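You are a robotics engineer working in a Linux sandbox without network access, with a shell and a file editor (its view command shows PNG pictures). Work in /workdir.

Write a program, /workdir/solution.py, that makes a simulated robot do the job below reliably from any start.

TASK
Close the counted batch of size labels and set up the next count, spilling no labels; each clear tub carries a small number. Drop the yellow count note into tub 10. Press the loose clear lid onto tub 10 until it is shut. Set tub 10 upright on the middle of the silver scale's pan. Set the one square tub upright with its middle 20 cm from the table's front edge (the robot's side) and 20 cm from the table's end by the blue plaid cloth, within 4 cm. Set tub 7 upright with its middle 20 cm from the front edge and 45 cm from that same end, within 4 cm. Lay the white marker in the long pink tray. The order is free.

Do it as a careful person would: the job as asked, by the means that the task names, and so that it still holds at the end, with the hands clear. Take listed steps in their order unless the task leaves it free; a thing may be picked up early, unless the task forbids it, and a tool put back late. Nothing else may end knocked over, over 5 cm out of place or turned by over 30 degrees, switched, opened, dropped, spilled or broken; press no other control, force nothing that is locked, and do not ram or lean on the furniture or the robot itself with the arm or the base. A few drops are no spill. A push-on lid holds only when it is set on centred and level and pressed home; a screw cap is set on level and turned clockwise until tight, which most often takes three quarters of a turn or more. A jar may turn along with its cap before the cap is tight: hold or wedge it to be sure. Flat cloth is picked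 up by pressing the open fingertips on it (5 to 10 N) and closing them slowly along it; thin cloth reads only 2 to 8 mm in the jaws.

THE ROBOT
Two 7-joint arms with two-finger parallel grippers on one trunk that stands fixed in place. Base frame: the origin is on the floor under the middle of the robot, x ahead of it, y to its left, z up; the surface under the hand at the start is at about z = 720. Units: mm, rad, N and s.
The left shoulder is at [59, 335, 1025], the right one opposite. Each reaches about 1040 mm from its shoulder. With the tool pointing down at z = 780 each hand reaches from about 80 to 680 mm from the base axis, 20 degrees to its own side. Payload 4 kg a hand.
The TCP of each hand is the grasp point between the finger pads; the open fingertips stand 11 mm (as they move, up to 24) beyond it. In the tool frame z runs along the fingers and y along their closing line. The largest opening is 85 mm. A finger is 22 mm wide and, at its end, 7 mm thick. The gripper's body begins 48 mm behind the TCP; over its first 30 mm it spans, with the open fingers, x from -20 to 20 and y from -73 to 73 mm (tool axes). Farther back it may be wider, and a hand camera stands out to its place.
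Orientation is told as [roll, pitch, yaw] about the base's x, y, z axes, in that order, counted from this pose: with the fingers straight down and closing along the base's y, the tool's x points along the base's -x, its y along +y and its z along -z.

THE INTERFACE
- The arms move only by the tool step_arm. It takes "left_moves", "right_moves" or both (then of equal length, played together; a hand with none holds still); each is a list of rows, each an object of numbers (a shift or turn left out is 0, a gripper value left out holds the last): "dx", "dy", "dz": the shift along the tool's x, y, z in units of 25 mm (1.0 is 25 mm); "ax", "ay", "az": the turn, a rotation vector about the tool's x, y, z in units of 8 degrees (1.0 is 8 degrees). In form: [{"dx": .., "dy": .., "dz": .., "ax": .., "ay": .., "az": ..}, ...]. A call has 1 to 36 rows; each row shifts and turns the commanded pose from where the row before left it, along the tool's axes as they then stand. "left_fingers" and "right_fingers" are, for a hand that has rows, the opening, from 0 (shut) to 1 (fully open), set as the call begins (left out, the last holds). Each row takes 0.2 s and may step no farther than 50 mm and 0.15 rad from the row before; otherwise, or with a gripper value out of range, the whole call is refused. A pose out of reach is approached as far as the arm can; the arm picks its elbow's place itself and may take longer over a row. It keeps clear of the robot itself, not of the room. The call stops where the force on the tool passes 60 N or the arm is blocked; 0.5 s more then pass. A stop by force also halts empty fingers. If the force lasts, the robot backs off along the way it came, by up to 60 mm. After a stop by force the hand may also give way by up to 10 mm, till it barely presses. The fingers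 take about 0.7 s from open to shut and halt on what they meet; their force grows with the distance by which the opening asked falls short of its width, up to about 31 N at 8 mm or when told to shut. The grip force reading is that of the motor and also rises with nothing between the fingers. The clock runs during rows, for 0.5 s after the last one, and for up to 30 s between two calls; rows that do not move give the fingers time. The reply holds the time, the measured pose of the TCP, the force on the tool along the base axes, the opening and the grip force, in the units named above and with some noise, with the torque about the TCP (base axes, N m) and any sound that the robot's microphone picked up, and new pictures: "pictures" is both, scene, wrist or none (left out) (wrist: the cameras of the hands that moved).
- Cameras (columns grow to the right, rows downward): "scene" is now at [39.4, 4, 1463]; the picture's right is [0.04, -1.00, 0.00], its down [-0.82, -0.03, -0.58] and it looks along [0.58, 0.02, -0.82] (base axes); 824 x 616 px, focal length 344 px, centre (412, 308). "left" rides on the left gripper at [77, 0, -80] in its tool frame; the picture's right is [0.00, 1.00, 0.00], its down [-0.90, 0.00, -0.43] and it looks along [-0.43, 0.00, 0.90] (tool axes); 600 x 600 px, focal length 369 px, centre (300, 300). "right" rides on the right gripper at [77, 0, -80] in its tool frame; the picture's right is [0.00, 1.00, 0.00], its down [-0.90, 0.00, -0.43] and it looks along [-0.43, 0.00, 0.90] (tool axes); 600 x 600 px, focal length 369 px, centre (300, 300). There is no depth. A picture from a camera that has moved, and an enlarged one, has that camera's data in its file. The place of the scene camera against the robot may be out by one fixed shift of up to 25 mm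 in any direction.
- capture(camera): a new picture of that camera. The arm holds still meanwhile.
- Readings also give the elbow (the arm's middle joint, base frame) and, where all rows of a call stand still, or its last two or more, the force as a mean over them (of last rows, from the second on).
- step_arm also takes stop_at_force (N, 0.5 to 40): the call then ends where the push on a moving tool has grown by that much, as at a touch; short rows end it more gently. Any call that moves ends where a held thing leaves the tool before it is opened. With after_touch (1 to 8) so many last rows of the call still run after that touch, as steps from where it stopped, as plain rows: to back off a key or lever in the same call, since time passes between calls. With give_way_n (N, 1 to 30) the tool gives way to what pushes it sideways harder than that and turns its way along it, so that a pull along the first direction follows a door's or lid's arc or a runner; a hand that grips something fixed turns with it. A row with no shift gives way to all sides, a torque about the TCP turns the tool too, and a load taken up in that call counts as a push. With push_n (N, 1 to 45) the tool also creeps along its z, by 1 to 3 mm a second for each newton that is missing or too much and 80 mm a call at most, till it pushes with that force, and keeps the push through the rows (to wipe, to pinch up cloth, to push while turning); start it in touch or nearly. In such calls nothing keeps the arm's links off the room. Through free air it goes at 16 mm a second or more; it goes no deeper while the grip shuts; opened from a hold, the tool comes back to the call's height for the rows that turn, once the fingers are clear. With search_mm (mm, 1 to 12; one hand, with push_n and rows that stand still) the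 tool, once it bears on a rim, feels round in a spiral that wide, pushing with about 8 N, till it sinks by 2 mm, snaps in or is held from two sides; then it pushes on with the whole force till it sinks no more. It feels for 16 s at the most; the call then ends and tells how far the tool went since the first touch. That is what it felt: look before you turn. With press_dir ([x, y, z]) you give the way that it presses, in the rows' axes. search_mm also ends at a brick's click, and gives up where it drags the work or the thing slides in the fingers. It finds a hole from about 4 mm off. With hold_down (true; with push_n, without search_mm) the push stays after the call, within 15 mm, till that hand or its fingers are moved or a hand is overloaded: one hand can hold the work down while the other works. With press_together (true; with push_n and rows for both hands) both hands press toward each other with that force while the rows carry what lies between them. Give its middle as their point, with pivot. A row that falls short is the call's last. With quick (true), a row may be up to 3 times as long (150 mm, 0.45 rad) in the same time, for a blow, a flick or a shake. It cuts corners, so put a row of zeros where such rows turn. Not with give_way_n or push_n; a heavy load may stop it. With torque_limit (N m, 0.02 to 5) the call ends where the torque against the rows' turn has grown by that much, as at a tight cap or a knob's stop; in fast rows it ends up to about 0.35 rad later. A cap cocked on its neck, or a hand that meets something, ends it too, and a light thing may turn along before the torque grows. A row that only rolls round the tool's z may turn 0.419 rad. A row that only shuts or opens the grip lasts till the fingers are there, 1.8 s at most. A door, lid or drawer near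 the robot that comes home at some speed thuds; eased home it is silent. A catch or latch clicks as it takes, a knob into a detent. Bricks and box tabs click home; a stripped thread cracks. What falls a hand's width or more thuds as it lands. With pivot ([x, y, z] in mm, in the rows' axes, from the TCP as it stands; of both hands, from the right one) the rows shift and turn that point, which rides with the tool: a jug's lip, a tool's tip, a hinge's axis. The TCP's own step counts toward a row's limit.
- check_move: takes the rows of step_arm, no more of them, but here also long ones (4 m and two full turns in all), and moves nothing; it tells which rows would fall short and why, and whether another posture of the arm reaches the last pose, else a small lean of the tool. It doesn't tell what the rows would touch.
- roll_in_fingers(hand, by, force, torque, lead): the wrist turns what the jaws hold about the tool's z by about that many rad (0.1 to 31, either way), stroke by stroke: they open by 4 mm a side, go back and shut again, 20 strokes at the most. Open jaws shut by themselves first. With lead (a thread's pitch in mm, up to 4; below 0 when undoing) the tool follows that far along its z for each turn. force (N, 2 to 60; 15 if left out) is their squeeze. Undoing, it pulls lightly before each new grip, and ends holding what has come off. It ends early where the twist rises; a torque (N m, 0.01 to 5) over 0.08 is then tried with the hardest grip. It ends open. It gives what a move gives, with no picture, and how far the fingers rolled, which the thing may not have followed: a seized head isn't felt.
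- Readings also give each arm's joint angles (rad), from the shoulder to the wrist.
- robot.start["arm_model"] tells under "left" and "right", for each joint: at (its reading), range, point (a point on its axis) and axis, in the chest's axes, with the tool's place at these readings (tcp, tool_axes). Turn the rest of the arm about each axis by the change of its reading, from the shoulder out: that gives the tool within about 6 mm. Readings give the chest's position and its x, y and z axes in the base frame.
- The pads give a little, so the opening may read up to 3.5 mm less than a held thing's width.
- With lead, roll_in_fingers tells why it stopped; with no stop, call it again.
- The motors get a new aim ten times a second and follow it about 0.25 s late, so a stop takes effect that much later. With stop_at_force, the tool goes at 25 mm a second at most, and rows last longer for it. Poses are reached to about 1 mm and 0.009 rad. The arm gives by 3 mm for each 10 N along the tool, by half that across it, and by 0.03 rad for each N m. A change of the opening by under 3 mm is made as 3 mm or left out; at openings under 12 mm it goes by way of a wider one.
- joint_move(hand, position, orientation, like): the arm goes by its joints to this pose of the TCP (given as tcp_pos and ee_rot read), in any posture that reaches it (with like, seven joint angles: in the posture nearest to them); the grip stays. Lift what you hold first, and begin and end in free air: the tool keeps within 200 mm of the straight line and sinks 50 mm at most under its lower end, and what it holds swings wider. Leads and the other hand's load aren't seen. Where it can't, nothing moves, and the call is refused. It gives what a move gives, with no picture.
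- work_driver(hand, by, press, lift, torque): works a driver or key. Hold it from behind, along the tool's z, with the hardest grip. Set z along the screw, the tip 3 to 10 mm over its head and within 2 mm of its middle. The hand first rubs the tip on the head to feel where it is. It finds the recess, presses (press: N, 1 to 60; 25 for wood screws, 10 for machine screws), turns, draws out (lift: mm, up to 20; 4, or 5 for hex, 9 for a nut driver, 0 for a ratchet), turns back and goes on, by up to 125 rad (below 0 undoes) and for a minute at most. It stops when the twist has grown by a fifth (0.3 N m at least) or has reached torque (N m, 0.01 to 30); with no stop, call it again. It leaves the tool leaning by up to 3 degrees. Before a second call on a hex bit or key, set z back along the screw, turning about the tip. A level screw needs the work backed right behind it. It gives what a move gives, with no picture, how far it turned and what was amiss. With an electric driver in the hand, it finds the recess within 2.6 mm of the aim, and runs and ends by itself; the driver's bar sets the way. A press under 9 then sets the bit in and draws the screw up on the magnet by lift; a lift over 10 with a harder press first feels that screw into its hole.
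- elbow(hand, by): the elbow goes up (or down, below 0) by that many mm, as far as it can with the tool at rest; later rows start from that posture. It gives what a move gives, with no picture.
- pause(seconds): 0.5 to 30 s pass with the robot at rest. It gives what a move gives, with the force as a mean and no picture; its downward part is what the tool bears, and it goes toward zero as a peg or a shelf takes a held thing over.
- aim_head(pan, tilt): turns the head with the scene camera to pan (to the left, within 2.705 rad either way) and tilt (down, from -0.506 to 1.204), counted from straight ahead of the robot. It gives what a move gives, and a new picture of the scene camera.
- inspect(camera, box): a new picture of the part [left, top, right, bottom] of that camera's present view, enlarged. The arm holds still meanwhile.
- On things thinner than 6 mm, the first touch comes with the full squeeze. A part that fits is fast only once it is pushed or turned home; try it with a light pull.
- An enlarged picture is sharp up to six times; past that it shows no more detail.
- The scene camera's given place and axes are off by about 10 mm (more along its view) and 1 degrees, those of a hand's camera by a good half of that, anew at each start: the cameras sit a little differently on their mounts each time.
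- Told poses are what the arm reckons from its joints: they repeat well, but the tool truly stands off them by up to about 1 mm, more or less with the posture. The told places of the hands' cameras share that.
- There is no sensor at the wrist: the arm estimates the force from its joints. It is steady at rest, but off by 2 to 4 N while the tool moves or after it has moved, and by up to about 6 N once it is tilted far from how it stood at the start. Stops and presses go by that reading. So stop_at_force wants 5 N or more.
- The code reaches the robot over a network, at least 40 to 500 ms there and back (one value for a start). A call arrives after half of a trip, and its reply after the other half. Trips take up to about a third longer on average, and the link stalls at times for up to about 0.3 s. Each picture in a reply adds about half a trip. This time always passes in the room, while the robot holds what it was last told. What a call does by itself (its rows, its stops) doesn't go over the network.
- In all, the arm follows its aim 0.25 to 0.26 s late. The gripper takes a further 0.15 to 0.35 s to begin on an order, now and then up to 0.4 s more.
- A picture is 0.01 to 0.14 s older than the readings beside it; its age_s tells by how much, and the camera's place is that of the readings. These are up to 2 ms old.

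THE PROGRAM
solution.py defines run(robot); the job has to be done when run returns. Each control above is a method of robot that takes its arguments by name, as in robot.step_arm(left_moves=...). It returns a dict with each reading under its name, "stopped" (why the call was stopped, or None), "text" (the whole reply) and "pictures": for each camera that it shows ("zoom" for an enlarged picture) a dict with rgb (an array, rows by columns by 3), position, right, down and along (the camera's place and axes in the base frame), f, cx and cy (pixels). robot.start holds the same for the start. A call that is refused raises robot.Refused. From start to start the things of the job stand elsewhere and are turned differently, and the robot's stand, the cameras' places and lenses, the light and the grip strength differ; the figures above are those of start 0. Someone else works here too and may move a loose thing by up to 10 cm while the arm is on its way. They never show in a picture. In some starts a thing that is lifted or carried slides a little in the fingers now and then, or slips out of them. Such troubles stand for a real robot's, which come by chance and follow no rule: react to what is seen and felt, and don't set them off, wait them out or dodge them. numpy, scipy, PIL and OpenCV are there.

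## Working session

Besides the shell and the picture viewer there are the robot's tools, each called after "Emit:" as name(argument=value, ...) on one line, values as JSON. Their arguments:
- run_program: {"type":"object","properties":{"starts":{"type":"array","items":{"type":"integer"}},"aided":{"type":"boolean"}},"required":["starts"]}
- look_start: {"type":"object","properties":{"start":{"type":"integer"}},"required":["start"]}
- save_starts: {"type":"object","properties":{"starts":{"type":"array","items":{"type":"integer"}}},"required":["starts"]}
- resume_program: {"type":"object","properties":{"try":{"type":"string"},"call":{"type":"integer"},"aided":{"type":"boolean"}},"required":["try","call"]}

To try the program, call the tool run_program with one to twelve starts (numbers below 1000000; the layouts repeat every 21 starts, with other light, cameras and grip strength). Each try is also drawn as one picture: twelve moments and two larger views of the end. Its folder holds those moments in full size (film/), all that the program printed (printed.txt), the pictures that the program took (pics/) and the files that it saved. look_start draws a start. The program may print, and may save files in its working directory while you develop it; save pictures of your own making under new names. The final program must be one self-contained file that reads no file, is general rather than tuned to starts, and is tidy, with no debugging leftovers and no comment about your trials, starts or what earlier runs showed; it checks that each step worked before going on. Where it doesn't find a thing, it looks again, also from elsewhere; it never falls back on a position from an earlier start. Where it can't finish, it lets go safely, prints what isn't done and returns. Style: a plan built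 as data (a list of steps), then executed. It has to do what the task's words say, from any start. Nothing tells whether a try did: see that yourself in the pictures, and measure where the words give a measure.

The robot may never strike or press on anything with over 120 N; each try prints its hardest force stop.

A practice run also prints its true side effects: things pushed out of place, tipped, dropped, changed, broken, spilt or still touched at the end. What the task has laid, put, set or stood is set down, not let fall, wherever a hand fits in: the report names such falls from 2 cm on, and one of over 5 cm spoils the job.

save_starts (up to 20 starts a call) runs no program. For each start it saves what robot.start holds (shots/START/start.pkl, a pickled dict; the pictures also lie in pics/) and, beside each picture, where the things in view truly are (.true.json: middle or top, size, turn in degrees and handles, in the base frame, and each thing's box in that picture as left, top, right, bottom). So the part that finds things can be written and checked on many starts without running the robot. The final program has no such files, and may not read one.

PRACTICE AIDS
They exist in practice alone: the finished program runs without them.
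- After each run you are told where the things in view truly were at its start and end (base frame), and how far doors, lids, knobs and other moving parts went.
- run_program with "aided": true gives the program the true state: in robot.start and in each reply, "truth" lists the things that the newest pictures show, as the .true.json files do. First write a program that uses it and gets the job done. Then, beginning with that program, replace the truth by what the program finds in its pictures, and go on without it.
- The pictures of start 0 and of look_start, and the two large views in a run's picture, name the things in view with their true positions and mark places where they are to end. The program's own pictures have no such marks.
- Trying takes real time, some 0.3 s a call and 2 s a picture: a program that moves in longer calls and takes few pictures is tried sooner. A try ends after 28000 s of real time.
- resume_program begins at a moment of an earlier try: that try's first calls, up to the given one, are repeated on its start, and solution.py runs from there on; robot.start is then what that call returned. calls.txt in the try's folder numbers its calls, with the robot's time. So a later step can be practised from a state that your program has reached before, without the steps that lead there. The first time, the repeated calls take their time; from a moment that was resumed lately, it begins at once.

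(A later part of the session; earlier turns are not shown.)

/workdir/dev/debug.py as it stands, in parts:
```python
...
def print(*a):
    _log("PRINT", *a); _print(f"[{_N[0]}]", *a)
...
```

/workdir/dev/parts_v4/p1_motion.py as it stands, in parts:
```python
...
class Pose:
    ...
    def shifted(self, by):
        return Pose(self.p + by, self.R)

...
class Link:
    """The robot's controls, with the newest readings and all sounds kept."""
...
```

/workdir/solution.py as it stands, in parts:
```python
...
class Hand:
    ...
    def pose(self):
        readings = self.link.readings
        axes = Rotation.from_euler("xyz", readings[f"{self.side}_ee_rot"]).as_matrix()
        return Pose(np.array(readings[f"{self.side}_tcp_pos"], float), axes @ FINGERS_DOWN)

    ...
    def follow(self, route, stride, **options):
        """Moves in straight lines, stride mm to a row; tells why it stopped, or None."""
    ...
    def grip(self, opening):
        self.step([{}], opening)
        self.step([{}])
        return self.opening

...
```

```bash
cd /workdir; cat dev/p5_job.py
```

```text
# ---------------------------------------------------------------- taking and setting down

HOVER = 110.0
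SLIDE = 22.0                # a thing may slide or sag this far down in the fingers
LID_WELL = 3.3              # the lid's sunken middle lies this far under its outline
HEAP = 34.0                 # labels that leave the rim free lie less high over the table


@dataclass
class Grip:
    hold: Pose              # the tool in the thing's frame
    opening: float          # with which the jaws come up to the thing
    widths: tuple           # what they read once they have it
    cost: float
    feel: bool = False      # the fingertips first feel for the surface under them


def crowding(view, tub, rim):
    """The cost of what shows by a point of the rim: labels inside it, and things outside."""
    along = np.arange(-16.0, 17)
    inside = view.sample(vivid, (tub @ rim).apply(grid(np.arange(-15.0, -6), along, -7)))
    outside = view.sample(grey, (tub @ rim).apply(grid(np.arange(5.0, 24), along, -7)))
    labels = patch([view], vivid, tub, (-35, 35), (-25, 25))
    shares = np.mean(inside < labels + 0.45), np.mean(outside > 0.68)
    return np.clip(np.subtract(shares, 0.1), 0, 0.4) @ (20, 15)


def place_on_wall(shape, pose, view, side):
    """The cost and the point of one wall's rim that is best: free, near the middle, in front."""
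    deep, wide = np.array([shape.length, shape.width])[[side % 2, 1 - side % 2]] / 2
    rims = [level((0, 0, 0), 90 * side) @ level((deep, part * (wide - shape.corner - 14), 0), 0)
            for part in (-1, -0.5, 0, 0.5, 1)]
    return min(((crowding(view, pose, rim) + norm(rim.p) / 10 + (pose.R @ rim.p)[0] / 30, rim.p)
                for rim in rims), key=lambda place: place[0])


def wall_grips(shape, pose, view):
    """An open tub is pinched by a wall, at a place where the view shows room for the fingers.

    The fingertips stay over the labels, and the outer one meets the wall first."""
    places = [place_on_wall(shape, pose, view, side) for side in range(4)]
    for side, flip, lean in product(range(4), (90, -90), (0, -12, 12, -25, 25)):
        out, (cost, point) = heading(90 * side), places[side]
        axes = turn(np.cross(Z, out), 11) @ turn(out, lean) @ down(90 * side + flip)
        depth = min(19.5, shape.height - HEAP - 11 * abs(axes[2, 0]))
        hold = tips_at(point - 5 * out + depth * axes[:, 2], axes)
        yield Grip(hold, 20, (3, 11), cost + abs(lean) / 15)


def rim_grips(shape, pose, view):
    """The lid, and the tub under it, are pinched by the lid's raised rim, best a long side."""
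    for side, flip in product(range(4), (90, -90)):
        half = (shape.length, shape.width)[side % 2] / 2 - 5
        hold = tips_at(half * heading(90 * side) - LID_WELL * Z, down(90 * side + flip))
        yield Grip(hold, 26, (8, 15), half / 3, feel=True)


def barrel_grips(shape, pose, view):
    """The marker is taken across its barrel, with the fingertips just clear of the table."""
    for flip, roll, lean in product((0, 180), (0, -8, 8, -15, 15), (0, -12, 12, -22, 22, -32, 32)):
        axes = turn(X, roll) @ turn(Y, lean) @ down(flip)
        lowest = abs(axes[2, :2]) @ (11, 19)
        tips = 8 * X + axes[:, 2] * (shape.height - lowest) / -axes[2, 2]
        yield Grip(tips_at(tips, axes), 24, (9.5, 17), abs(roll) / 7 + (lean / 18) ** 2, feel=True)


GRIPS = {TUB_7: wall_grips, SQUARE_TUB: wall_grips, LID: rim_grips, SHUT_TUB: rim_grips,
         MARKER: barrel_grips}


@dataclass
class Carry:
    hand: Hand
    grip: Grip
    way: list               # the thing's poses from over its place to over the goal
    goal: Pose


def ways_over(world, shape, goal):
    """Ways for the thing, each as low as what stands in between allows, with their costs.

    It is best drawn toward the table's front first, out from among its neighbours."""
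    start, underside = world.where[shape], shape.underside()
    front = -world.table.R[:, 0]
    pull = min(150.0, (goal.p - start.p) @ front)
    lowest = max(start.p[2] + 18, goal.p[2] + 10)
    for cost, via in [(2, [])] + [(0, [start.shifted(pull * front)])] * int(pull > 30):
        for z in np.arange(lowest, lowest + 100, 4):
            way = [level(at_height(pose.p, z), pose.yaw) for pose in (start, *via, goal)]
            swept = np.array([pose.apply(underside) for pose in spaced(way, 12, 8)])
            if world.room(swept - (SLIDE - 8) * Z, [shape]) > 8:
                yield cost + (z - lowest) / 8 + abs(wrap(goal.yaw - start.yaw)) / 90, way
                break


def plan_carry(world, shape, goals):
    """The easiest hand, grip, way and goal, such that the arm reaches and the hand hits nothing.

    A grip that has been tried twice gives way to others."""
    start = world.where[shape]
    ways = [(cost + rank / 3, way, goal) for rank, goal in enumerate(goals)
            for cost, way in ways_over(world, shape, goal)]
    options = []
    grips = GRIPS[shape](shape, start, world.last_view)
    for hand, (number, grip) in product(world.hands, enumerate(grips)):
        approach = [(start @ grip.hold).backed(HOVER), start @ grip.hold]
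        room = world.hand_room(approach, grip.opening, [shape, *world.under(shape, start)])
        if room > 1 and hand.reaches(approach):
            choice = shape, hand, number
            drawbacks = max(0.0, 12 - room) / 3 + 4 * max(0, world.grips_tried.count(choice) - 1)
            for cost, way, goal in ways:
                stretch = sum(norm((pose @ grip.hold).p - hand.shoulder) for pose in (start, goal))
                twist = abs(wrap(approach[1].facing - hand.rest.facing))
                cost += grip.cost + stretch / 400 + twist / 300 + drawbacks
                options.append((cost, choice, Carry(hand, grip, way, goal)))
    options.sort(key=lambda option: option[0])
    for least_room, (_, choice, plan) in product((8, 1), options):
        route = [pose @ plan.grip.hold for pose in (start, *plan.way, plan.goal)]
        route = [route[0].backed(HOVER), *route, route[-1].backed(60)]
        apart_from = [shape, *world.under(shape, plan.goal)]
        if (world.hand_room(route[2:], plan.grip.opening, apart_from) > least_room
                and plan.hand.reaches(route)):
            world.grips_tried.append(choice)
            return plan
    raise Blocked(f"no hand can bring {shape.name} to its place")


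def fetch(world, shape, plan):
    """Takes the thing and carries it along the way; gives the tool's pose in the thing's frame."""
    hand, grip = world.use(plan.hand), plan.grip
    hand.travel((world.where[shape] @ grip.hold).backed(HOVER), grip.opening)
    pose = world.confirm(shape, hand)
    grasp = pose @ grip.hold
    hand.move(grasp.backed(35))
    if grip.feel:
        hand.feel(grasp)
        hand.move(hand.pose.shifted(0.7 * Z))
    else:
        hand.move(grasp, stride=10, stop_at_force=8)
    hold = pose.inverse() @ hand.pose
    hand.step([{}], grip.widths[1])
    if not grip.widths[0] < hand.grip(0) < grip.widths[1]:
        raise Trouble(f"the jaws read {hand.opening:.1f} mm on {shape.name}")
    hand.taken_at, world.carried = hand.pose, (shape, hold)
    hand.move(level(at_height(pose.p, plan.way[0].p[2]), pose.yaw) @ hold, stride=8)
    hand.move(*(pose @ hold for pose in plan.way[1:]), stride=20)
    if not grip.widths[0] < hand.opening < grip.widths[1]:
        hand.taken_at = None
        raise Trouble(f"{shape.name} is no longer in the jaws")
    return hold


def release(world, pose, opening):
    """Opens the fingers; the thing is expected in this pose."""
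    hand, (shape, _) = world.working, world.carried
    hand.taken_at = world.carried = None
    world.note_place(shape, pose)
    hand.grip(opening)


def see_to_rest(world, shape, play=math.inf):
    """Leaves tub 10, or the lid on it, only once it stands still and clear of the fingers.

    As the labels give way under the note, the light tub may slide whenever it has been touched.
    The fingers stay in its way to stop it, then ease off from it to see whether it stays. They
    leave it play mm along their closing line: an outline farther off is some other thing's."""
    hand, pose = world.working, world.where[shape]
    clear = pose.inverse() @ hand.pose
    for _ in range(6):
        views, at_rest = hand.wait_for_rest()
        seen = [place for place, share in matches_around(shape, views, pose, in_sight=0.35)
                if share > 0.4 and abs((hand.pose.inverse() @ place @ clear).p[1]) < play]
        if seen and max(np.divide(seen[0].gap(pose), (2.5, 2))) > 1:
            pose = world.note_place(shape, seen[0])
            now = pose.inverse() @ hand.pose
            turned = now.toward(clear, 10 / max(now.gap(clear)[1], 10))
            hand.move(pose @ Pose(now.p + np.clip(clear.p - now.p, -8, 8), turned.R), stride=3)
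        elif at_rest:
            break
    hand.move(hand.pose.shifted(40 * Z), stride=10)
    return pose


def release_rim(world, pose):
    """Lets go of the lid's rim, with one fingertip kept just over the floor of its well."""
    hand, (shape, _) = world.working, world.carried
    release(world, pose, 24)
    hand.lower(hand.pose.shifted(-4 * Z), early=4)
    hand.ease_off()
    see_to_rest(world, shape, play=10)


def transfer(world, shape, goals, onto=None):
    """Brings a thing, just seen, to the easiest of these poses that is free."""
    goals = [goal for goal in goals if set(world.under(shape, goal)) <= {onto}]
    if not goals:
        raise Blocked(f"the place for {shape.name} is taken")
    plan = plan_carry(world, shape, goals)
    landing = plan.goal @ fetch(world, shape, plan)
    if plan.hand.lower(landing.shifted(Z), early=4) > SLIDE:
        raise Trouble(f"{shape.name} met something on its way down")
    if shape is SHUT_TUB:
        release_rim(world, plan.goal)
    else:
        release(world, plan.goal, 19 if shape is MARKER else plan.grip.opening)
        plan.hand.move(plan.hand.pose.backed(30), stride=10)


def stands_at(pose, point, mm):
    return norm((pose.p - point)[:2]) < mm and abs(pose.p[2] - point[2]) < 6 and pose.tilt < 4


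# ---------------------------------------------------------------- the note

NOTE_INSET = 6.0            # the note's middle lies this far inside the table's end to be pinched
NOTE_FOOT = 8.0             # its lower edge is let go this high over the table, inside tub 10


def note_pinch(world, hand, table, point):
    """The way in to pinch the note where it overhangs the table's end; None if out of reach."""
    out = world.side * table.R[:, 1]
    for skew in (0, 8, 16):
        axes = turn(Z, skew * world.side) @ turn(np.cross(Z, out), 62) @ down(table.yaw + 180)
        beyond = 3 + skew / 5 - (point - table.p) @ out
        pinch = tips_at(at_height(point + beyond * out, TABLE_Z + 2), axes)
        route = [pinch.backed(40).shifted(70 * Z), pinch.backed(40), pinch]
        if hand.reaches(route):
            return route
    return None


def slide_note(world, hand):
    """Slides the note under shut fingertips until it overhangs the table's end."""
    note, table = world.where[NOTE], world.table
    yaws = sorted(range(45, 240, 15), key=lambda yaw: abs(yaw - 180))
    for spin, from_front, yaw in product((0, 90, -90, 180), (100, 140, 180, 220, 60), yaws):
        goal = level(world.on_table(from_front, NOTE_INSET, NOTE.height),
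                     note.yaw + wrap(table.yaw - note.yaw, 90) + spin)
        axes = down(table.yaw + yaw * world.side)
        end = tips_at(world.on_table(from_front, NOTE_INSET + 8), axes)
        route = [(note @ goal.inverse() @ end).backed(HOVER), note @ goal.inverse() @ end, end]
        if (world.hand_room(route, 0) > 5 and hand.reaches(route)
                and note_pinch(world, hand, table, goal.p)):
            break
    else:
        raise Blocked("the note has no free way to the table's end")
    hand.travel(route[0], 0)
    start = world.confirm(NOTE, hand) @ goal.inverse() @ end
    hand.move(start.backed(15))
    hand.feel(start)
    world.where[NOTE] = goal
    hand.follow([Pose(at_height(end.p, hand.pose.p[2]), end.R)], 15, push_n=4)
    hand.follow([hand.pose.backed(30)], 10)


def take_note(world, hand):
    for _ in range(3):
        note = world.locate(NOTE, hand)
        table = fit(world.corner, [world.last_view], world.table)
        inset = world.side * (table.p - note.p) @ table.R[:, 1]
        route = note_pinch(world, hand, table, note.p)
        if inset < NOTE_INSET + 4 and abs(wrap(note.yaw - table.yaw, 90)) < 15 and route:
            break
        slide_note(world, hand)
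    else:
        raise Trouble("the note does not slide to the table's end")
    hand.travel(route[0].shifted(60 * Z), 30)
    hand.move(*route[:2])
    hand.move(route[2], stride=10, stop_at_force=8)
    width = hand.grip(0)
    if not 0.5 < width < 5:
        raise Trouble(f"the jaws read {width:.1f} mm on the note")
    inward = -world.side * table.R[:, 1]
    hand.taken_at = route[2].shifted(100 * inward + 15 * Z)
    world.carried = (NOTE, note.inverse() @ hand.pose)
    hand.move(route[2].shifted(15 * Z), stride=10)
    hand.move(route[2].shifted(100 * inward + 60 * Z), stride=20)
    hand.move(Pose(note.p + 130 * (inward + Z), down(table.yaw + 180)), stride=25)


def far_edge(hold):
    """The ends of the pinched note's far edge, from the fingertips and in the tool's axes.

    The pinch has swung the note into the plane of the pads."""
    sides = np.array([-0.5, 0.5]) * NOTE.length
    x, y, z = (hold.inverse().apply(grid(sides, sides).reshape(-1, 3)) - TIP * Z).T
    corners = np.c_[x, 0 * y, np.sign(z) * np.hypot(y, z)]
    return sorted(corners[np.argsort(corners[:, 2])[2:]], key=lambda corner: corner[0])


def way_to_drop(hand, hold, tub):
    """From where the hand is to over the tub, and down till the note stands across its middle.

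    Eased in between the labels and let go just over the floor, it stirs none of them up."""
    first, second = far_edge(hold)
    skew, ways = bearing((second - first)[::2]), []
    for flip in (90, -90):
        axes = down(flip) @ turn(Y, skew)
        drop = tub @ tips_at((NOTE_FOOT - TUB_10.height) * Z - axes @ (first + second) / 2, axes)
        ways.append([hand.pose, tub @ tips_at(76 * Z, down(flip)), drop.shifted(65 * Z), drop])
    ways.sort(key=lambda way: way[0].gap(way[1])[1])
    return max(ways, key=lambda way: min(hand.arm.margin(way), 0.25))


def drop_note(world):
    hand = world.hands[int(world.side < 0)]
    tub = world.locate(TUB_10, hand)
    take_note(world, hand)
    _, hold = world.carried
    hand.move(way_to_drop(hand, hold, tub)[1], stride=25)
    if not world.is_still_there(TUB_10, hand):
        world.locate(TUB_10, hand)
    tub = world.where[TUB_10]
    _, *approach, drop = way_to_drop(hand, hold, tub)
    hand.move(*approach, stride=25)
    hand.move(drop.shifted((HEAP - NOTE_FOOT) * Z), stride=10, stop_at_force=8)
    if hand.opening < 0.5:
        hand.taken_at = None
        raise Trouble("the note is no longer in the jaws")
    hand.follow([drop], 1.5, stop_at_force=8)
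    release(world, standing(NOTE, tub), 10)
    hand.move(hand.pose.shifted(10 * Z), stride=8)
    see_to_rest(world, TUB_10)


def shows_yellow(hand, tub):
    """Looks aslant along the tub, since a note that stands on edge hardly shows from above."""
    along = tub.R[:, 0] * np.sign(tub.R[:, 0] @ (tub.p - hand.shoulder))
    hand.travel(hand.vantage(tub.p, CLOSE, ray=turn(np.cross(along, Z), 20) @ -Z))
    labels = tub.apply(grid(np.arange(-70, 70), np.arange(-45, 45), -35))
    return np.sum(hand.look().sample(yellow, labels) > NOTE_YELLOW) > 60


def note_is_in_tub(world):
    """The note left the fingers over tub 10, and shows in there or else nowhere beside it."""
    tub, note = world.where.get(TUB_10), world.where.get(NOTE)
    if not world.note_dropped and tub and note and TUB_10.distance(tub, note.p) < 0:
        tub = world.locate(TUB_10)
        if not shows_yellow(world.working, tub):
            for note in world.candidates(NOTE, world.survey()):
                if TUB_10.distance(tub, note.p) > 0 and world.examine(NOTE, note, None, False):
                    world.where[NOTE] = note
                    return False
        world.note_dropped = True
        del world.where[NOTE]
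    return world.note_dropped


# ---------------------------------------------------------------- the lid

def lid_seats(tub):
    seat = level(at_height(tub.p, TABLE_Z + LID_ON_TUB), tub.yaw)
    return [seat, seat @ HALF_TURN]


def lid_has_snapped(world):
    return "snap" in world.link.heard


def sight_seat(world, hand, hold, seat):
    """From a look that shows both the held lid and the tub's rim: the lid's seat, and its hold.

    The lid is held up and aside, so that its own rim does not cover the tub's."""
    by_long_side = abs(hold.p[1]) > abs(hold.p[0])
    aside = (23 if by_long_side else -35) * hold.R[:, 0] + 22 * heading(bearing(hold.p))
    for height in (45, 50, 55):
        hand.move(seat @ hold.shifted(aside + height * Z), stride=15)
        views = [hand.look()]
        lid = fit(LID, views, hand.pose @ hold.inverse())
        tub, share = matches_around(TUB_10, views, world.where[TUB_10], in_sight=0.45)[0]
        if support(LID, views, lid)[0] < 0.6:
            raise Trouble("the lid has shifted in the fingers")
        if share > 0.6:
            world.where[TUB_10] = tub
            expected, seat = seat, min(lid_seats(tub), key=lambda pose: pose.gap(lid)[1])
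            if max(np.divide(seat.gap(expected), (8, 5))) < 1:
                return seat, lid.inverse() @ hand.pose
    raise Trouble("tub 10 does not show under the lid where it was")


def set_lid_on(world):
    plan = plan_carry(world, LID, lid_seats(world.where[TUB_10]))
    hand = plan.hand
    seat, hold = sight_seat(world, hand, fetch(world, LID, plan), plan.goal)
    landing = seat @ hold
    hand.move(landing.shifted(25 * Z), landing.shifted(10 * Z), stride=10)
    hand.settle(landing.shifted(10 * Z))
    hand.lower(landing.shifted(Z), early=3)
    world.lid_is_on = True
    release_rim(world, seat)


def upright_over(hand, point):
    """A pose within reach that has the fingertips straight down at the point."""
    poses = [tips_at(point, down(hand.pose.facing + yaw)) for yaw in (0, 45, -45, 90, -90, 180)]
    return max(poses, key=lambda pose: hand.reaches([pose]))


def press_lid(world):
    """Presses the middle of the lid till it is heard to snap."""
    lid = world.where[LID]
    hand = world.use(world.hand_for(lid.p))
    press = upright_over(hand, lid.p - LID_WELL * Z)
    hand.travel(press.backed(HOVER), 0)
    world.confirm(LID, hand)
    hand.move(press.backed(15))
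    hand.feel(press)
    for force in (15, 30, 38):
        hand.step([{}] * 5, push_n=force)
        if lid_has_snapped(world):
            break
    hand.step([{}] * 5, push_n=6)
    hand.ease_off()
    lid = see_to_rest(world, LID)
    if not lid_has_snapped(world):
        world.lid_is_on = False
        world.note_place(TUB_10, standing(TUB_10, lid))
        raise Trouble("the lid did not snap")
    world.where[SHUT_TUB] = standing(SHUT_TUB, lid)
    del world.where[LID], world.where[TUB_10]


def find_lid(world):
    """A lid that was lost on its way may lean on tub 10; the tub is then drawn from under it."""
    try:
        return world.locate(LID)
    except Blocked:
        if LID not in world.known_at or norm(world.where[LID].p - world.where[TUB_10].p) > 160:
            raise
    tub, hand = world.locate(TUB_10), world.working
    away = heading(bearing(tub.p - world.known_at[LID]))
    reach = min((55, 28) / (abs(away @ tub.R[:, :2]) + 1e-9))
    inside = upright_over(hand, tub.p + reach * away - 15 * Z)
    hand.travel(inside.backed(HOVER), 0)
    hand.move(inside.backed(50))
    hand.move(inside, inside.shifted(95 * away), stride=10, stop_at_force=8)
    world.note_place(TUB_10, tub.shifted(80 * away))
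    hand.rise()
    return world.locate(LID)


def shut_tub(world):
    lid = find_lid(world)
    if not (world.lid_is_on or lid_has_snapped(world)):
        if lid.p[2] < TABLE_Z + 30:
            world.locate(TUB_10)
        set_lid_on(world)
        lid = world.locate(LID)
    if abs(lid.p[2] - TABLE_Z - LID_ON_TUB) > 6 or lid.tilt > 4:
        world.lid_is_on = False
        raise Trouble("the lid does not lie level on the tub's rim")
    press_lid(world)


def tub_is_shut(world):
    return SHUT_TUB in world.where


# ---------------------------------------------------------------- the other steps

def pan_middle(world):
    return world.where[SCALE].apply([-18, 0, SHUT_TUB.height])


def weigh_tub(world):
    goals = [level(pan_middle(world), world.where[SCALE].yaw + yaw) for yaw in (0, 180, 90, 270)]
    transfer(world, SHUT_TUB, goals, SCALE)


def tub_is_on_scale(world):
    world.locate(SCALE)
    return stands_at(world.locate(SHUT_TUB), pan_middle(world), 10)


def set_tub(world, shape, from_front, from_end):
    point = world.on_table(from_front, from_end, shape.height)
    transfer(world, shape, [level(point, world.where[shape].yaw + yaw) for yaw in (0, 30, -30)])


def tub_is_set(world, shape, from_front, from_end):
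    return stands_at(world.locate(shape), world.on_table(from_front, from_end, shape.height), 18)


def lay_marker(world):
    tray = world.where[TRAY]
    places = [level((along, 0, MARKER_IN_TRAY - TRAY.height), yaw)
              for along in (0, 40, -40, 80, -80) for yaw in (0, 180)]
    goals = [tray @ place @ level((-MARKER.beyond[0] / 2, 0, 0), 0) for place in places]
    transfer(world, MARKER, goals, TRAY)


def marker_is_in_tray(world):
    tray = world.locate(TRAY)
    marker = tray.inverse() @ world.locate(MARKER)
    return bool(np.all(abs(marker.apply([[-52, 0, 0], [77, 0, 0]])[:, :2]) < (205, 13)))


# ---------------------------------------------------------------- the plan

@dataclass
class Step:
    words: str
    act: object
    check: object           # looks, and tells whether the step's aim holds
    arguments: tuple = ()
    needs: object = None    # the act of a step that has to be done before


PLAN = [
    Step("lay the marker in the tray", lay_marker, marker_is_in_tray),
    Step("drop the note into tub 10", drop_note, note_is_in_tub),
    Step("press the lid onto tub 10", shut_tub, tub_is_shut, needs=drop_note),
    Step("set tub 10 on the scale", weigh_tub, tub_is_on_scale, needs=shut_tub),
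    Step("set the square tub in its place", set_tub, tub_is_set, (SQUARE_TUB, 200, 200)),
    Step("set tub 7 in its place", set_tub, tub_is_set, (TUB_7, 200, 450)),
]
TRIES = 4                   # at one step, before the next is taken up
ROUNDS = 3                  # through the plan; the last one finds nothing left to do


def recover(world, words, trouble):
    print(f"{words}: {trouble}")
    try:
        world.let_go()
    except world.troubles as further:
        print(f"{words}: {further}")


def perform(world, step):
    """Looks whether the step's aim holds and acts till it does; tells whether it holds."""
    for tries_left in range(TRIES, -1, -1):
        try:
            if step.check(world, *step.arguments):
                return True
            if tries_left:
                world.acts += 1
                step.act(world, *step.arguments)
        except world.troubles as trouble:
            recover(world, step.words, trouble)
            if isinstance(trouble, Blocked):
                break
    return False


def work_through(world):
    """Goes through the plan until a round needs no act; gives the steps that are not done."""
    for _ in range(ROUNDS):
        undone, acts_before = [], world.acts
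        for step in PLAN:
            if step.needs in [other.act for other in undone] or not perform(world, step):
                undone.append(step)
        if world.acts == acts_before:
            break
    return undone


def run(robot):
    world = World(robot)
    stock = Step("look over the table", World.take_stock, World.has_stock)
    undone = work_through(world) if perform(world, stock) else PLAN
    perform(world, Step("take the hands away", World.park, World.is_parked))
    for step in undone:
        print(f"Not done: {step.words}.")
    if not undone:
        print("All steps are done.")
```

View /workdir/runs/118_start147015/film.png

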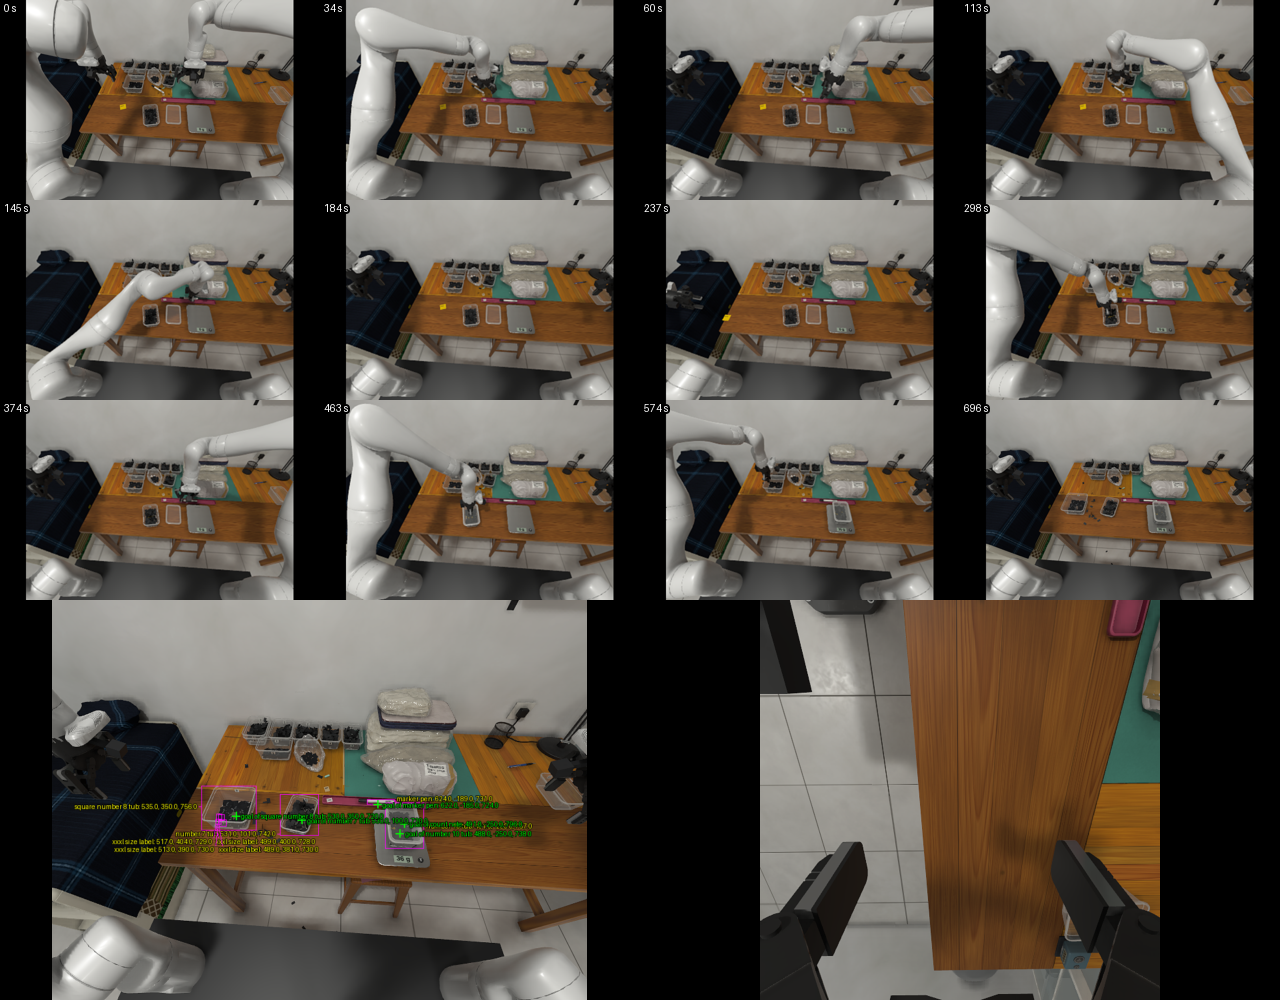

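```bash
cd /workdir; awk '{print substr($0,1,150)}' runs/118_start147015/calls.txt | tail -90; ls runs/118_start147015/pics/*.png | tail -30; cat dev/seq.py
```

```text
247 525.1 s step_arm
248 526.4 s step_arm
249 527.3 s step_arm
250 528.6 s step_arm
251 529.5 s step_arm
252 530.3 s step_arm
253 530.5 s capture
254 535.3 s pause
255 535.5 s capture
256 540.4 s pause
257 540.5 s capture
258 545.4 s pause
259 545.6 s capture
260 550.4 s pause
261 550.5 s capture
262 552.2 s step_arm
263 554.2 s step_arm
264 555.5 s step_arm
265 555.6 s capture
266 557.0 s step_arm
267 557.1 s capture
268 565.6 s joint_move
269 569.2 s joint_move
270 569.4 s capture
271 571.9 s step_arm
272 574.0 s step_arm
273 574.2 s capture
274 576.3 s step_arm
275 578.6 s step_arm
276 579.9 s step_arm
277 581.4 s step_arm
278 582.4 s step_arm
279 583.6 s step_arm
280 587.1 s step_arm
281 589.2 s step_arm
282 590.5 s step_arm
283 591.4 s step_arm
284 592.9 s step_arm
285 594.2 s step_arm
286 596.4 s joint_move
287 598.1 s step_arm
288 598.3 s capture
289 602.0 s joint_move
290 603.6 s step_arm
291 603.8 s capture
292 605.0 s step_arm
293 609.6 s joint_move
294 609.8 s capture
295 610.1 s inspect
296 614.8 s joint_move
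297 618.6 s joint_move
298 620.4 s step_arm
299 621.2 s step_arm
300 621.4 s capture
301 623.0 s step_arm
302 625.1 s step_arm
303 626.4 s step_arm
304 627.7 s step_arm
305 628.6 s step_arm
306 630.3 s step_arm
307 634.6 s step_arm
308 638.1 s step_arm
309 639.5 s step_arm
310 640.5 s step_arm
311 641.7 s step_arm
312 643.1 s step_arm
313 647.8 s joint_move
314 649.7 s step_arm
315 653.7 s joint_move
316 654.6 s step_arm
317 654.8 s capture
318 658.7 s joint_move
319 667.1 s joint_move
320 667.3 s capture
321 668.7 s step_arm
322 668.9 s capture
323 670.3 s step_arm
324 672.4 s joint_move
325 673.2 s step_arm
326 673.4 s capture
327 674.7 s step_arm
328 674.9 s capture
329 683.5 s joint_move
330 686.5 s joint_move
331 686.6 s capture
332 689.3 s joint_move
333 690.1 s step_arm
334 690.3 s capture
335 691.6 s step_arm
336 696.2 s joint_move
runs/118_start147015/pics/238_left.png
runs/118_start147015/pics/250_left.png
runs/118_start147015/pics/252_left.png
runs/118_start147015/pics/255_left.png
runs/118_start147015/pics/257_left.png
runs/118_start147015/pics/259_left.png
runs/118_start147015/pics/266_right.png
runs/118_start147015/pics/271_left.png
runs/118_start147015/pics/275_right.png
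runs/118_start147015/pics/292_right.png
runs/118_start147015/pics/294_right.png
runs/118_start147015/pics/296_right.png
runs/118_start147015/pics/299_right.png
runs/118_start147015/pics/301_right.png
runs/118_start147015/pics/305_right.png
runs/118_start147015/pics/307_right.png
runs/118_start147015/pics/310_left.png
runs/118_start147015/pics/313_left.png
runs/118_start147015/pics/329_left.png
runs/118_start147015/pics/332_left.png
runs/118_start147015/pics/336_left.png
runs/118_start147015/pics/337_zoom.png
runs/118_start147015/pics/342_right.png
runs/118_start147015/pics/360_left.png
runs/118_start147015/pics/363_right.png
runs/118_start147015/pics/365_right.png
runs/118_start147015/pics/370_right.png
runs/118_start147015/pics/372_right.png
runs/118_start147015/pics/375_left.png
runs/118_start147015/pics/378_left.png
# seq.py run size cols n n n ...: program pictures side by side
import sys,glob,cv2,numpy as np
run=glob.glob(f'/workdir/runs/{sys.argv[1]}*')[0]; S,C=int(sys.argv[2]),int(sys.argv[3])
out=[]
for n in sys.argv[4:]:
    for f in sorted(glob.glob(f'{run}/pics/{int(n):03d}_*.png')):
        im=cv2.resize(cv2.imread(f),(S,S),interpolation=cv2.INTER_AREA); cv2.putText(im,f.split('/')[-1][:5],(3,14),0,.5,(0,255,255),1); out.append(im)
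while len(out)%C: out.append(out[0]*0)
cv2.imwrite('/workdir/my/a.png',np.vstack([np.hstack(out[i:i+C]) for i in range(0,len(out),C)]))
```

```bash
cd /workdir; cat dev/p3_hand.py; ls runs/118_start28/pics/*.png | wc -l; ls runs/118_start28/pics/*.png | head -50 | xargs -n1 basename | tr '\n' ' '
```

```text
# ---------------------------------------------------------------- a hand

CAMERA = np.array([77.0, 0.0, -80.0])
SIGHT = turn(Y, -15) @ Z    # a line of sight of the hand camera that passes clear of the fingers


@cache
def hand_points(opening):
    """Points that fill out the fingers, the gripper's body and the camera, in the tool frame."""
    body = np.array(list(product((-38, 38), (-55, 55), (-80, -150))))
    camera = CAMERA + np.array(list(product((-25, 25), (-48, 48), (-30, 16))))
    points = [a + part * (b - a) for corners in gripper_parts(opening) + [body, camera]
              for a, b in combinations(corners, 2) for part in (0, 0.5, 1)]
    return np.unique(np.round(points), axis=0)


def spaced(route, mm, degrees):
    """The poses of a route, filled in to no more than this far apart."""
    poses = [route[0]]
    for a, b in zip(route, route[1:]):
        count = max(1, math.ceil(max(np.divide(a.gap(b), (mm, degrees)))))
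        poses += [a.toward(b, (k + 1) / count) for k in range(count)]
    return poses


class Hand:
    def __init__(self, link, side):
        self.link, self.side = link, side
        self.sign = 1 if side == "left" else -1
        self.arm = Kinematics(link.robot.start, side)
        self.shoulder = np.array([59.0, 335.0 * self.sign, 1025.0])
        self.rest = Pose(np.array([400.0, 520.0 * self.sign, 1040.0]), down(90 * self.sign))
        self.mount = None
        self.taken_at = None        # where the hand closed on what it holds

    @property
    def pose(self):
        readings = self.link.readings
        axes = Rotation.from_euler("xyz", readings[f"{self.side}_ee_rot"]).as_matrix()
        return Pose(np.array(readings[f"{self.side}_tcp_pos"], float), axes @ FINGERS_DOWN)

    @property
    def opening(self):
        return min(max(self.link.readings[f"{self.side}_grip_width"], 0.0), OPEN)

    def step(self, rows, opening=None, **options):
        options[f"{self.side}_moves"] = rows
        if opening is not None:
            options[f"{self.side}_fingers"] = opening / OPEN
        reply = self.link("step_arm", **options)
        if "left the tool" in (reply["stopped"] or ""):
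            self.taken_at = None
            raise Trouble(f"what the {self.side} hand held has left its fingers")
        return reply

    def follow(self, route, stride, **options):
        """Moves in straight lines, stride mm to a row; tells why it stopped, or None."""
        poses = spaced([self.pose, *route], stride, min(7.0, max(2.0, stride / 4)))
        steps = [a.inverse() @ b for a, b in zip(poses, poses[1:])]
        rows = [dict(zip(("dx", "dy", "dz", "ax", "ay", "az"),
                         np.r_[step.p / 25, np.degrees(rotvec(step.R)) / 8].tolist()))
                for step in steps]
        for first in range(0, len(rows), 36):
            stopped = self.step(rows[first:first + 36], **options)["stopped"]
            if stopped:
                return stopped
        return None

    def move(self, *route, stride=35, **options):
        stopped = self.follow(route, stride, **options)
        if stopped:
            raise Trouble(f"the {self.side} hand met something: {stopped}")
        if self.pose.gap(route[-1])[0] > 8:
            raise Trouble(f"the {self.side} hand did not get where it was sent")

    def settle(self, goal):
        for _ in range(3):
            if max(np.divide(self.pose.gap(goal), (0.6, 0.4))) > 1:
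                self.move(goal, stride=10)

    def lower(self, goal, early):
        """Goes slowly down to the goal or to a touch, and gives how far above the goal it ended.

        A touch that comes more than early mm too soon is felt for once more."""
        for _ in range(2):
            self.follow([goal], 2.5, stop_at_force=5)
            short = self.pose.p[2] - goal.p[2]
            if short < early:
                break
        return short

    def feel(self, expected):
        """Brings the fingertips onto the surface that they should meet at about this pose."""
        self.move(expected.shifted(6 * Z), stride=10, stop_at_force=8)
        if not 1.5 < self.lower(expected.shifted(-6 * Z), early=10) < 10:
            raise Trouble(f"the {self.side} hand did not feel the surface where it should be")

    def ease_off(self):
        """Lifts the fingertips off what they press on, by about a millimetre at most."""
        pressed = self.pose.p[2]
        for _ in range(12):
            if self.pose.p[2] < pressed + 0.6:
                self.move(self.pose.shifted(0.8 * Z))

    def grip(self, opening):
        self.step([{}], opening)
        self.step([{}])
        return self.opening

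    def rise(self):
        """Draws the hand back along its fingers, and up to the height for travel."""
        here = self.pose
        if here.p[2] < TRAVEL_Z - 5:
            out = here.backed(min(60.0, TRAVEL_Z - here.p[2]))
            routes = [[out, Pose(at_height(out.p, TRAVEL_Z) - inward * heading(bearing(
                out.p - self.shoulder)), out.R)] for inward in (0, 40, 80)]
            self.follow(max(routes, key=lambda route: min(self.arm.margin(route), 0.1)), 35)

    def travel(self, goal, opening=OPEN):
        """Takes the hand over everything to a pose in free air; what it holds, it keeps."""
        mm, degrees = self.pose.gap(goal)
        low = min(self.pose.p[2], goal.p[2]) < TABLE_Z + 125
        if mm > (30 if low else 150) or degrees > 25 or self.arm.margin([self.pose, goal]) < 0.1:
            self.rise()
            self.swing(Pose(at_height(goal.p, max(goal.p[2], TRAVEL_Z)), goal.R))
        if self.taken_at is None and abs(self.opening - opening) > 3:
            self.step([{}], opening)
        if max(np.divide(self.pose.gap(goal), (3, 2))) > 1:
            self.move(goal)

    def swing(self, goal):
        posture = self.arm.posture(goal)
        angles = Rotation.from_matrix(goal.R @ FINGERS_DOWN).as_euler("xyz")
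        like = {} if posture is None else {"like": posture.tolist()}
        reply = self.link("joint_move", hand=self.side, position=goal.p.tolist(),
                          orientation=angles.tolist(), **like)
        if reply["stopped"]:
            raise Trouble(f"the {self.side} arm was stopped: {reply['stopped']}")

    def reaches(self, route, margin=0.15):
        """Whether the arm can come down to the route's first pose and follow it."""
        first = route[0]
        above = Pose(at_height(first.p, max(first.p[2], TRAVEL_Z)), first.R)
        return self.arm.margin([above, *route]) > margin

    def vantage(self, point, distance, yaw=None, ray=-Z, slants=(0, 12, 24, 36)):
        """A pose within reach in which the camera sees the point, if may be along the ray."""
        yaw = self.pose.facing if yaw is None else yaw
        outward = heading(bearing(point - self.shoulder))
        options = []
        for slant, roll in product(slants, range(0, 360, 20)):
            sight = turn(np.cross(outward, Z), slant) @ ray
            upright = down(roll)
            axes = Rotation.align_vectors([sight], [upright @ SIGHT])[0].as_matrix() @ upright
            pose = Pose(point - distance * sight - axes @ CAMERA, axes)
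            cost = slant / 8 + pose.tilt / 12 + abs(wrap(pose.facing - yaw)) / 80
            options.append((cost, pose))
        for _, pose in sorted(options, key=lambda option: option[0]):
            if pose.p[2] > TABLE_Z + 125 and self.reaches([pose], 0.25):
                return pose
        raise Trouble(f"the {self.side} hand cannot get a view of that place")

    def capture(self):
        picture = self.link("capture", camera=self.side)["pictures"][self.side]
        return picture, self.pose, self.opening

    def look(self):
        picture, tool, opening = self.capture()
        return View(picture, self.mount, tool, opening)

    def wait_for_rest(self):
        """Waits a minute at most for the picture to stay the same; gives it, and whether it did."""
        earlier, same = self.look(), 0
        for _ in range(15):
            self.link("pause", seconds=4)
            view = self.look()
            earlier, same = (view, 0) if view.differs_from(earlier) else (earlier, same + 1)
            if same == 4:
                break
        return [view], same == 4

    def magnify(self, point, half=45):
        """An enlarged view of the place around a point."""
        readings = View(self.link.readings["pictures"][self.side], self.mount)
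        column, row = np.clip(readings.pixels(point), half, 600 - half).astype(int).tolist()
        box = [column - half, row - half, column + half, row + half]
        return View(self.link("inspect", camera=self.side, box=box)["pictures"]["zoom"], self.mount)

    def put_back(self):
        """Brings what is held down again where it was taken."""
        if self.taken_at is not None:
            origin, self.taken_at = self.taken_at, None
            over = Pose(at_height(origin.p, max(self.pose.p[2], origin.p[2] + 15)), origin.R)
            self.follow([over], 15, stop_at_force=8)
            self.lower(Pose(at_height(self.pose.p, origin.p[2]), self.pose.R), early=4)
75
000_left.png 000_right.png 000_scene.png 005_left.png 009_left.png 013_left.png 017_left.png 020_left.png 023_left.png 027_right.png 031_right.png 035_right.png 039_right.png 042_right.png 045_right.png 048_right.png 051_right.png 060_left.png 082_right.png 084_right.png 089_left.png 091_left.png 092_zoom.png 095_left.png 098_left.png 102_left.png 105_left.png 108_left.png 111_left.png 114_right.png 118_right.png 121_right.png 125_right.png 128_right.png 130_right.png 134_left.png 137_left.png 154_left.png 157_left.png 160_left.png 161_zoom.png 164_right.png 166_right.png 171_left.png 173_left.png 176_left.png 179_left.png 183_left.png 186_left.png 188_left.png 
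```

```bash
cd /workdir; python3 dev/seq.py 118_start147015 400 3 310 313 329 332 336 342 360 375 378; cp my/a.png my/b.png; python3 dev/seq.py 118_start28 400 3 5 9 95 98 102 105 108 111 134
```

```text
(no output)
```

View /workdir/my/b.png

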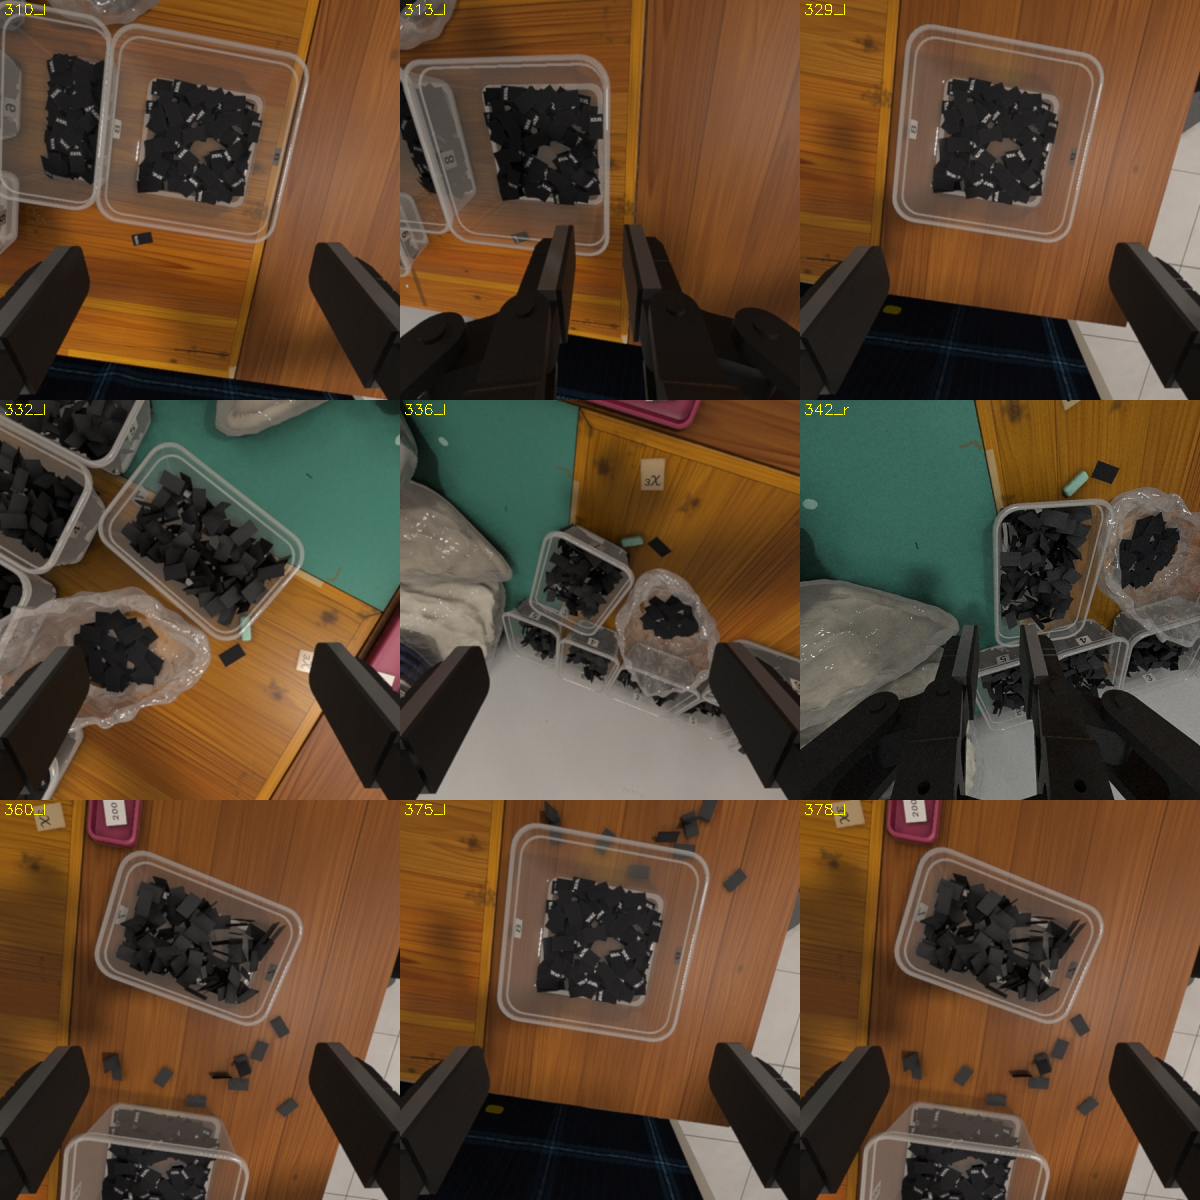

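View /workdir/my/a.png

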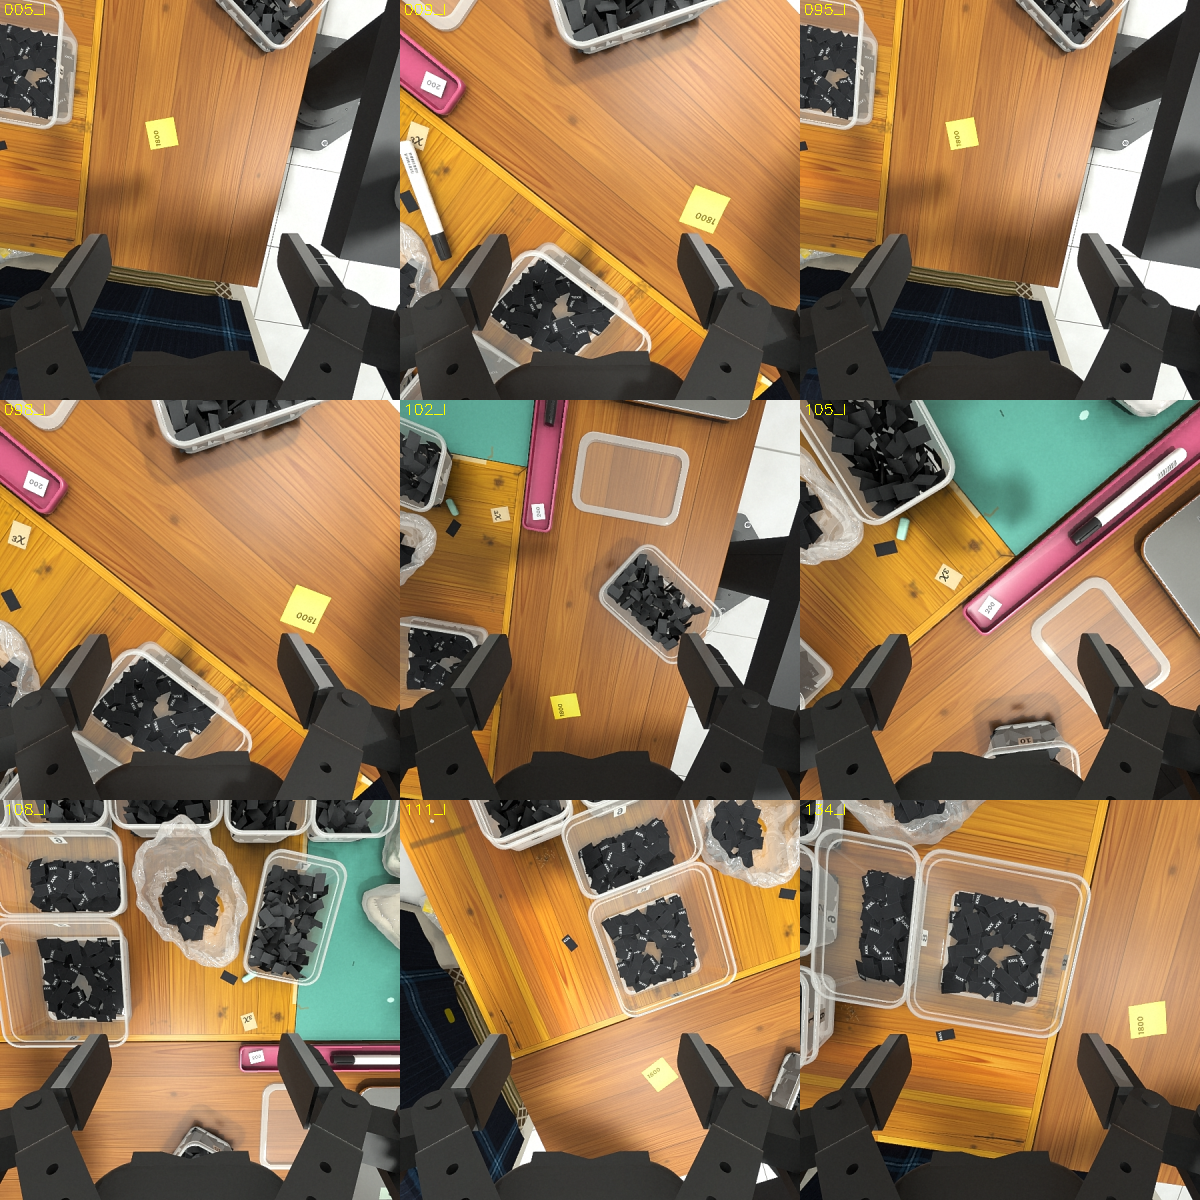

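```bash
cd /workdir; cat dev/xq.sh | head -30; sed -n 1,202p dev/p1_motion.py | grep -n "class Link" -A32; cat > /tmp/tail.py <<'E'


def run(robot):
    class H(Hand):
        def __init__(self, link, side):
            self.link, self.side, self.taken_at, self.mount = link, side, None, None
    link = Link(robot)
    hand = H(link, "right")
    def show(tag):
        r = link("capture", camera="right")
        print(tag, hand.pose.p.round(1), hand.opening, r.get("right_force"), r.get("right_ft_torque"))
        for t in r.get("truth", []):
            if "7" in str(t.get("name", "")) or "label" in str(t.get("name", "")) and "xxxl" not in str(t.get("name")):
                print("   ", t)
    print(robot.start["text"])
    show("carried")
    print(hand.pose.R.round(3))
    for k in range(12):
        s = hand.follow([hand.pose.shifted(-5 * Z)], 2.5, stop_at_force=5)
        show(f"down {k} {s}")
        if s or hand.pose.p[2] < 762:
            break
    hand.grip(20)
    show("released")
E
python3 - <<'E'
s=open('/workdir/dev/final_v7.py').read()
open('/workdir/solution.py','w').write(s+open('/tmp/tail.py').read())
E
```

```text
#!/bin/sh
# xq.sh exp.py layout: parts + debug + bare world (no mounts), for resume
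cd /workdir; python3 - $2 > /tmp/model.py <<'PY'
import pickle,sys,numpy as np
s=pickle.load(open(f'shots/{sys.argv[1]}/start.pkl','rb'))
def L(x): return {k:L(v) for k,v in x.items()} if isinstance(x,dict) else np.asarray(x).tolist()
print("_MODEL =",L({k:s[k] for k in ('arm_model','chest position','chest axes')}))
print('''
def _run(robot):
    robot.start.update(_MODEL); w=World(robot)
    if 'left_tcp_pos' not in robot.start: w.link('pause',seconds=0.5)
    exp(w)
''')
PY
cat dev/p[0-9]_*.py dev/debug.py /tmp/model.py $1 > solution.py
190:class Link:
191-    """The robot's controls, with the newest readings and all sounds kept."""
192-
193-    def __init__(self, robot):
194-        self.robot = robot
195-        self.readings = dict(robot.start)
196-        self.heard = ""
197-
198-    def __call__(self, control, **arguments):
199-        reply = getattr(self.robot, control)(**arguments)
200-        self.readings.update(reply)
201-        self.heard += "".join(line for line in reply["text"].splitlines() if "heard" in line)
202-        return reply
```

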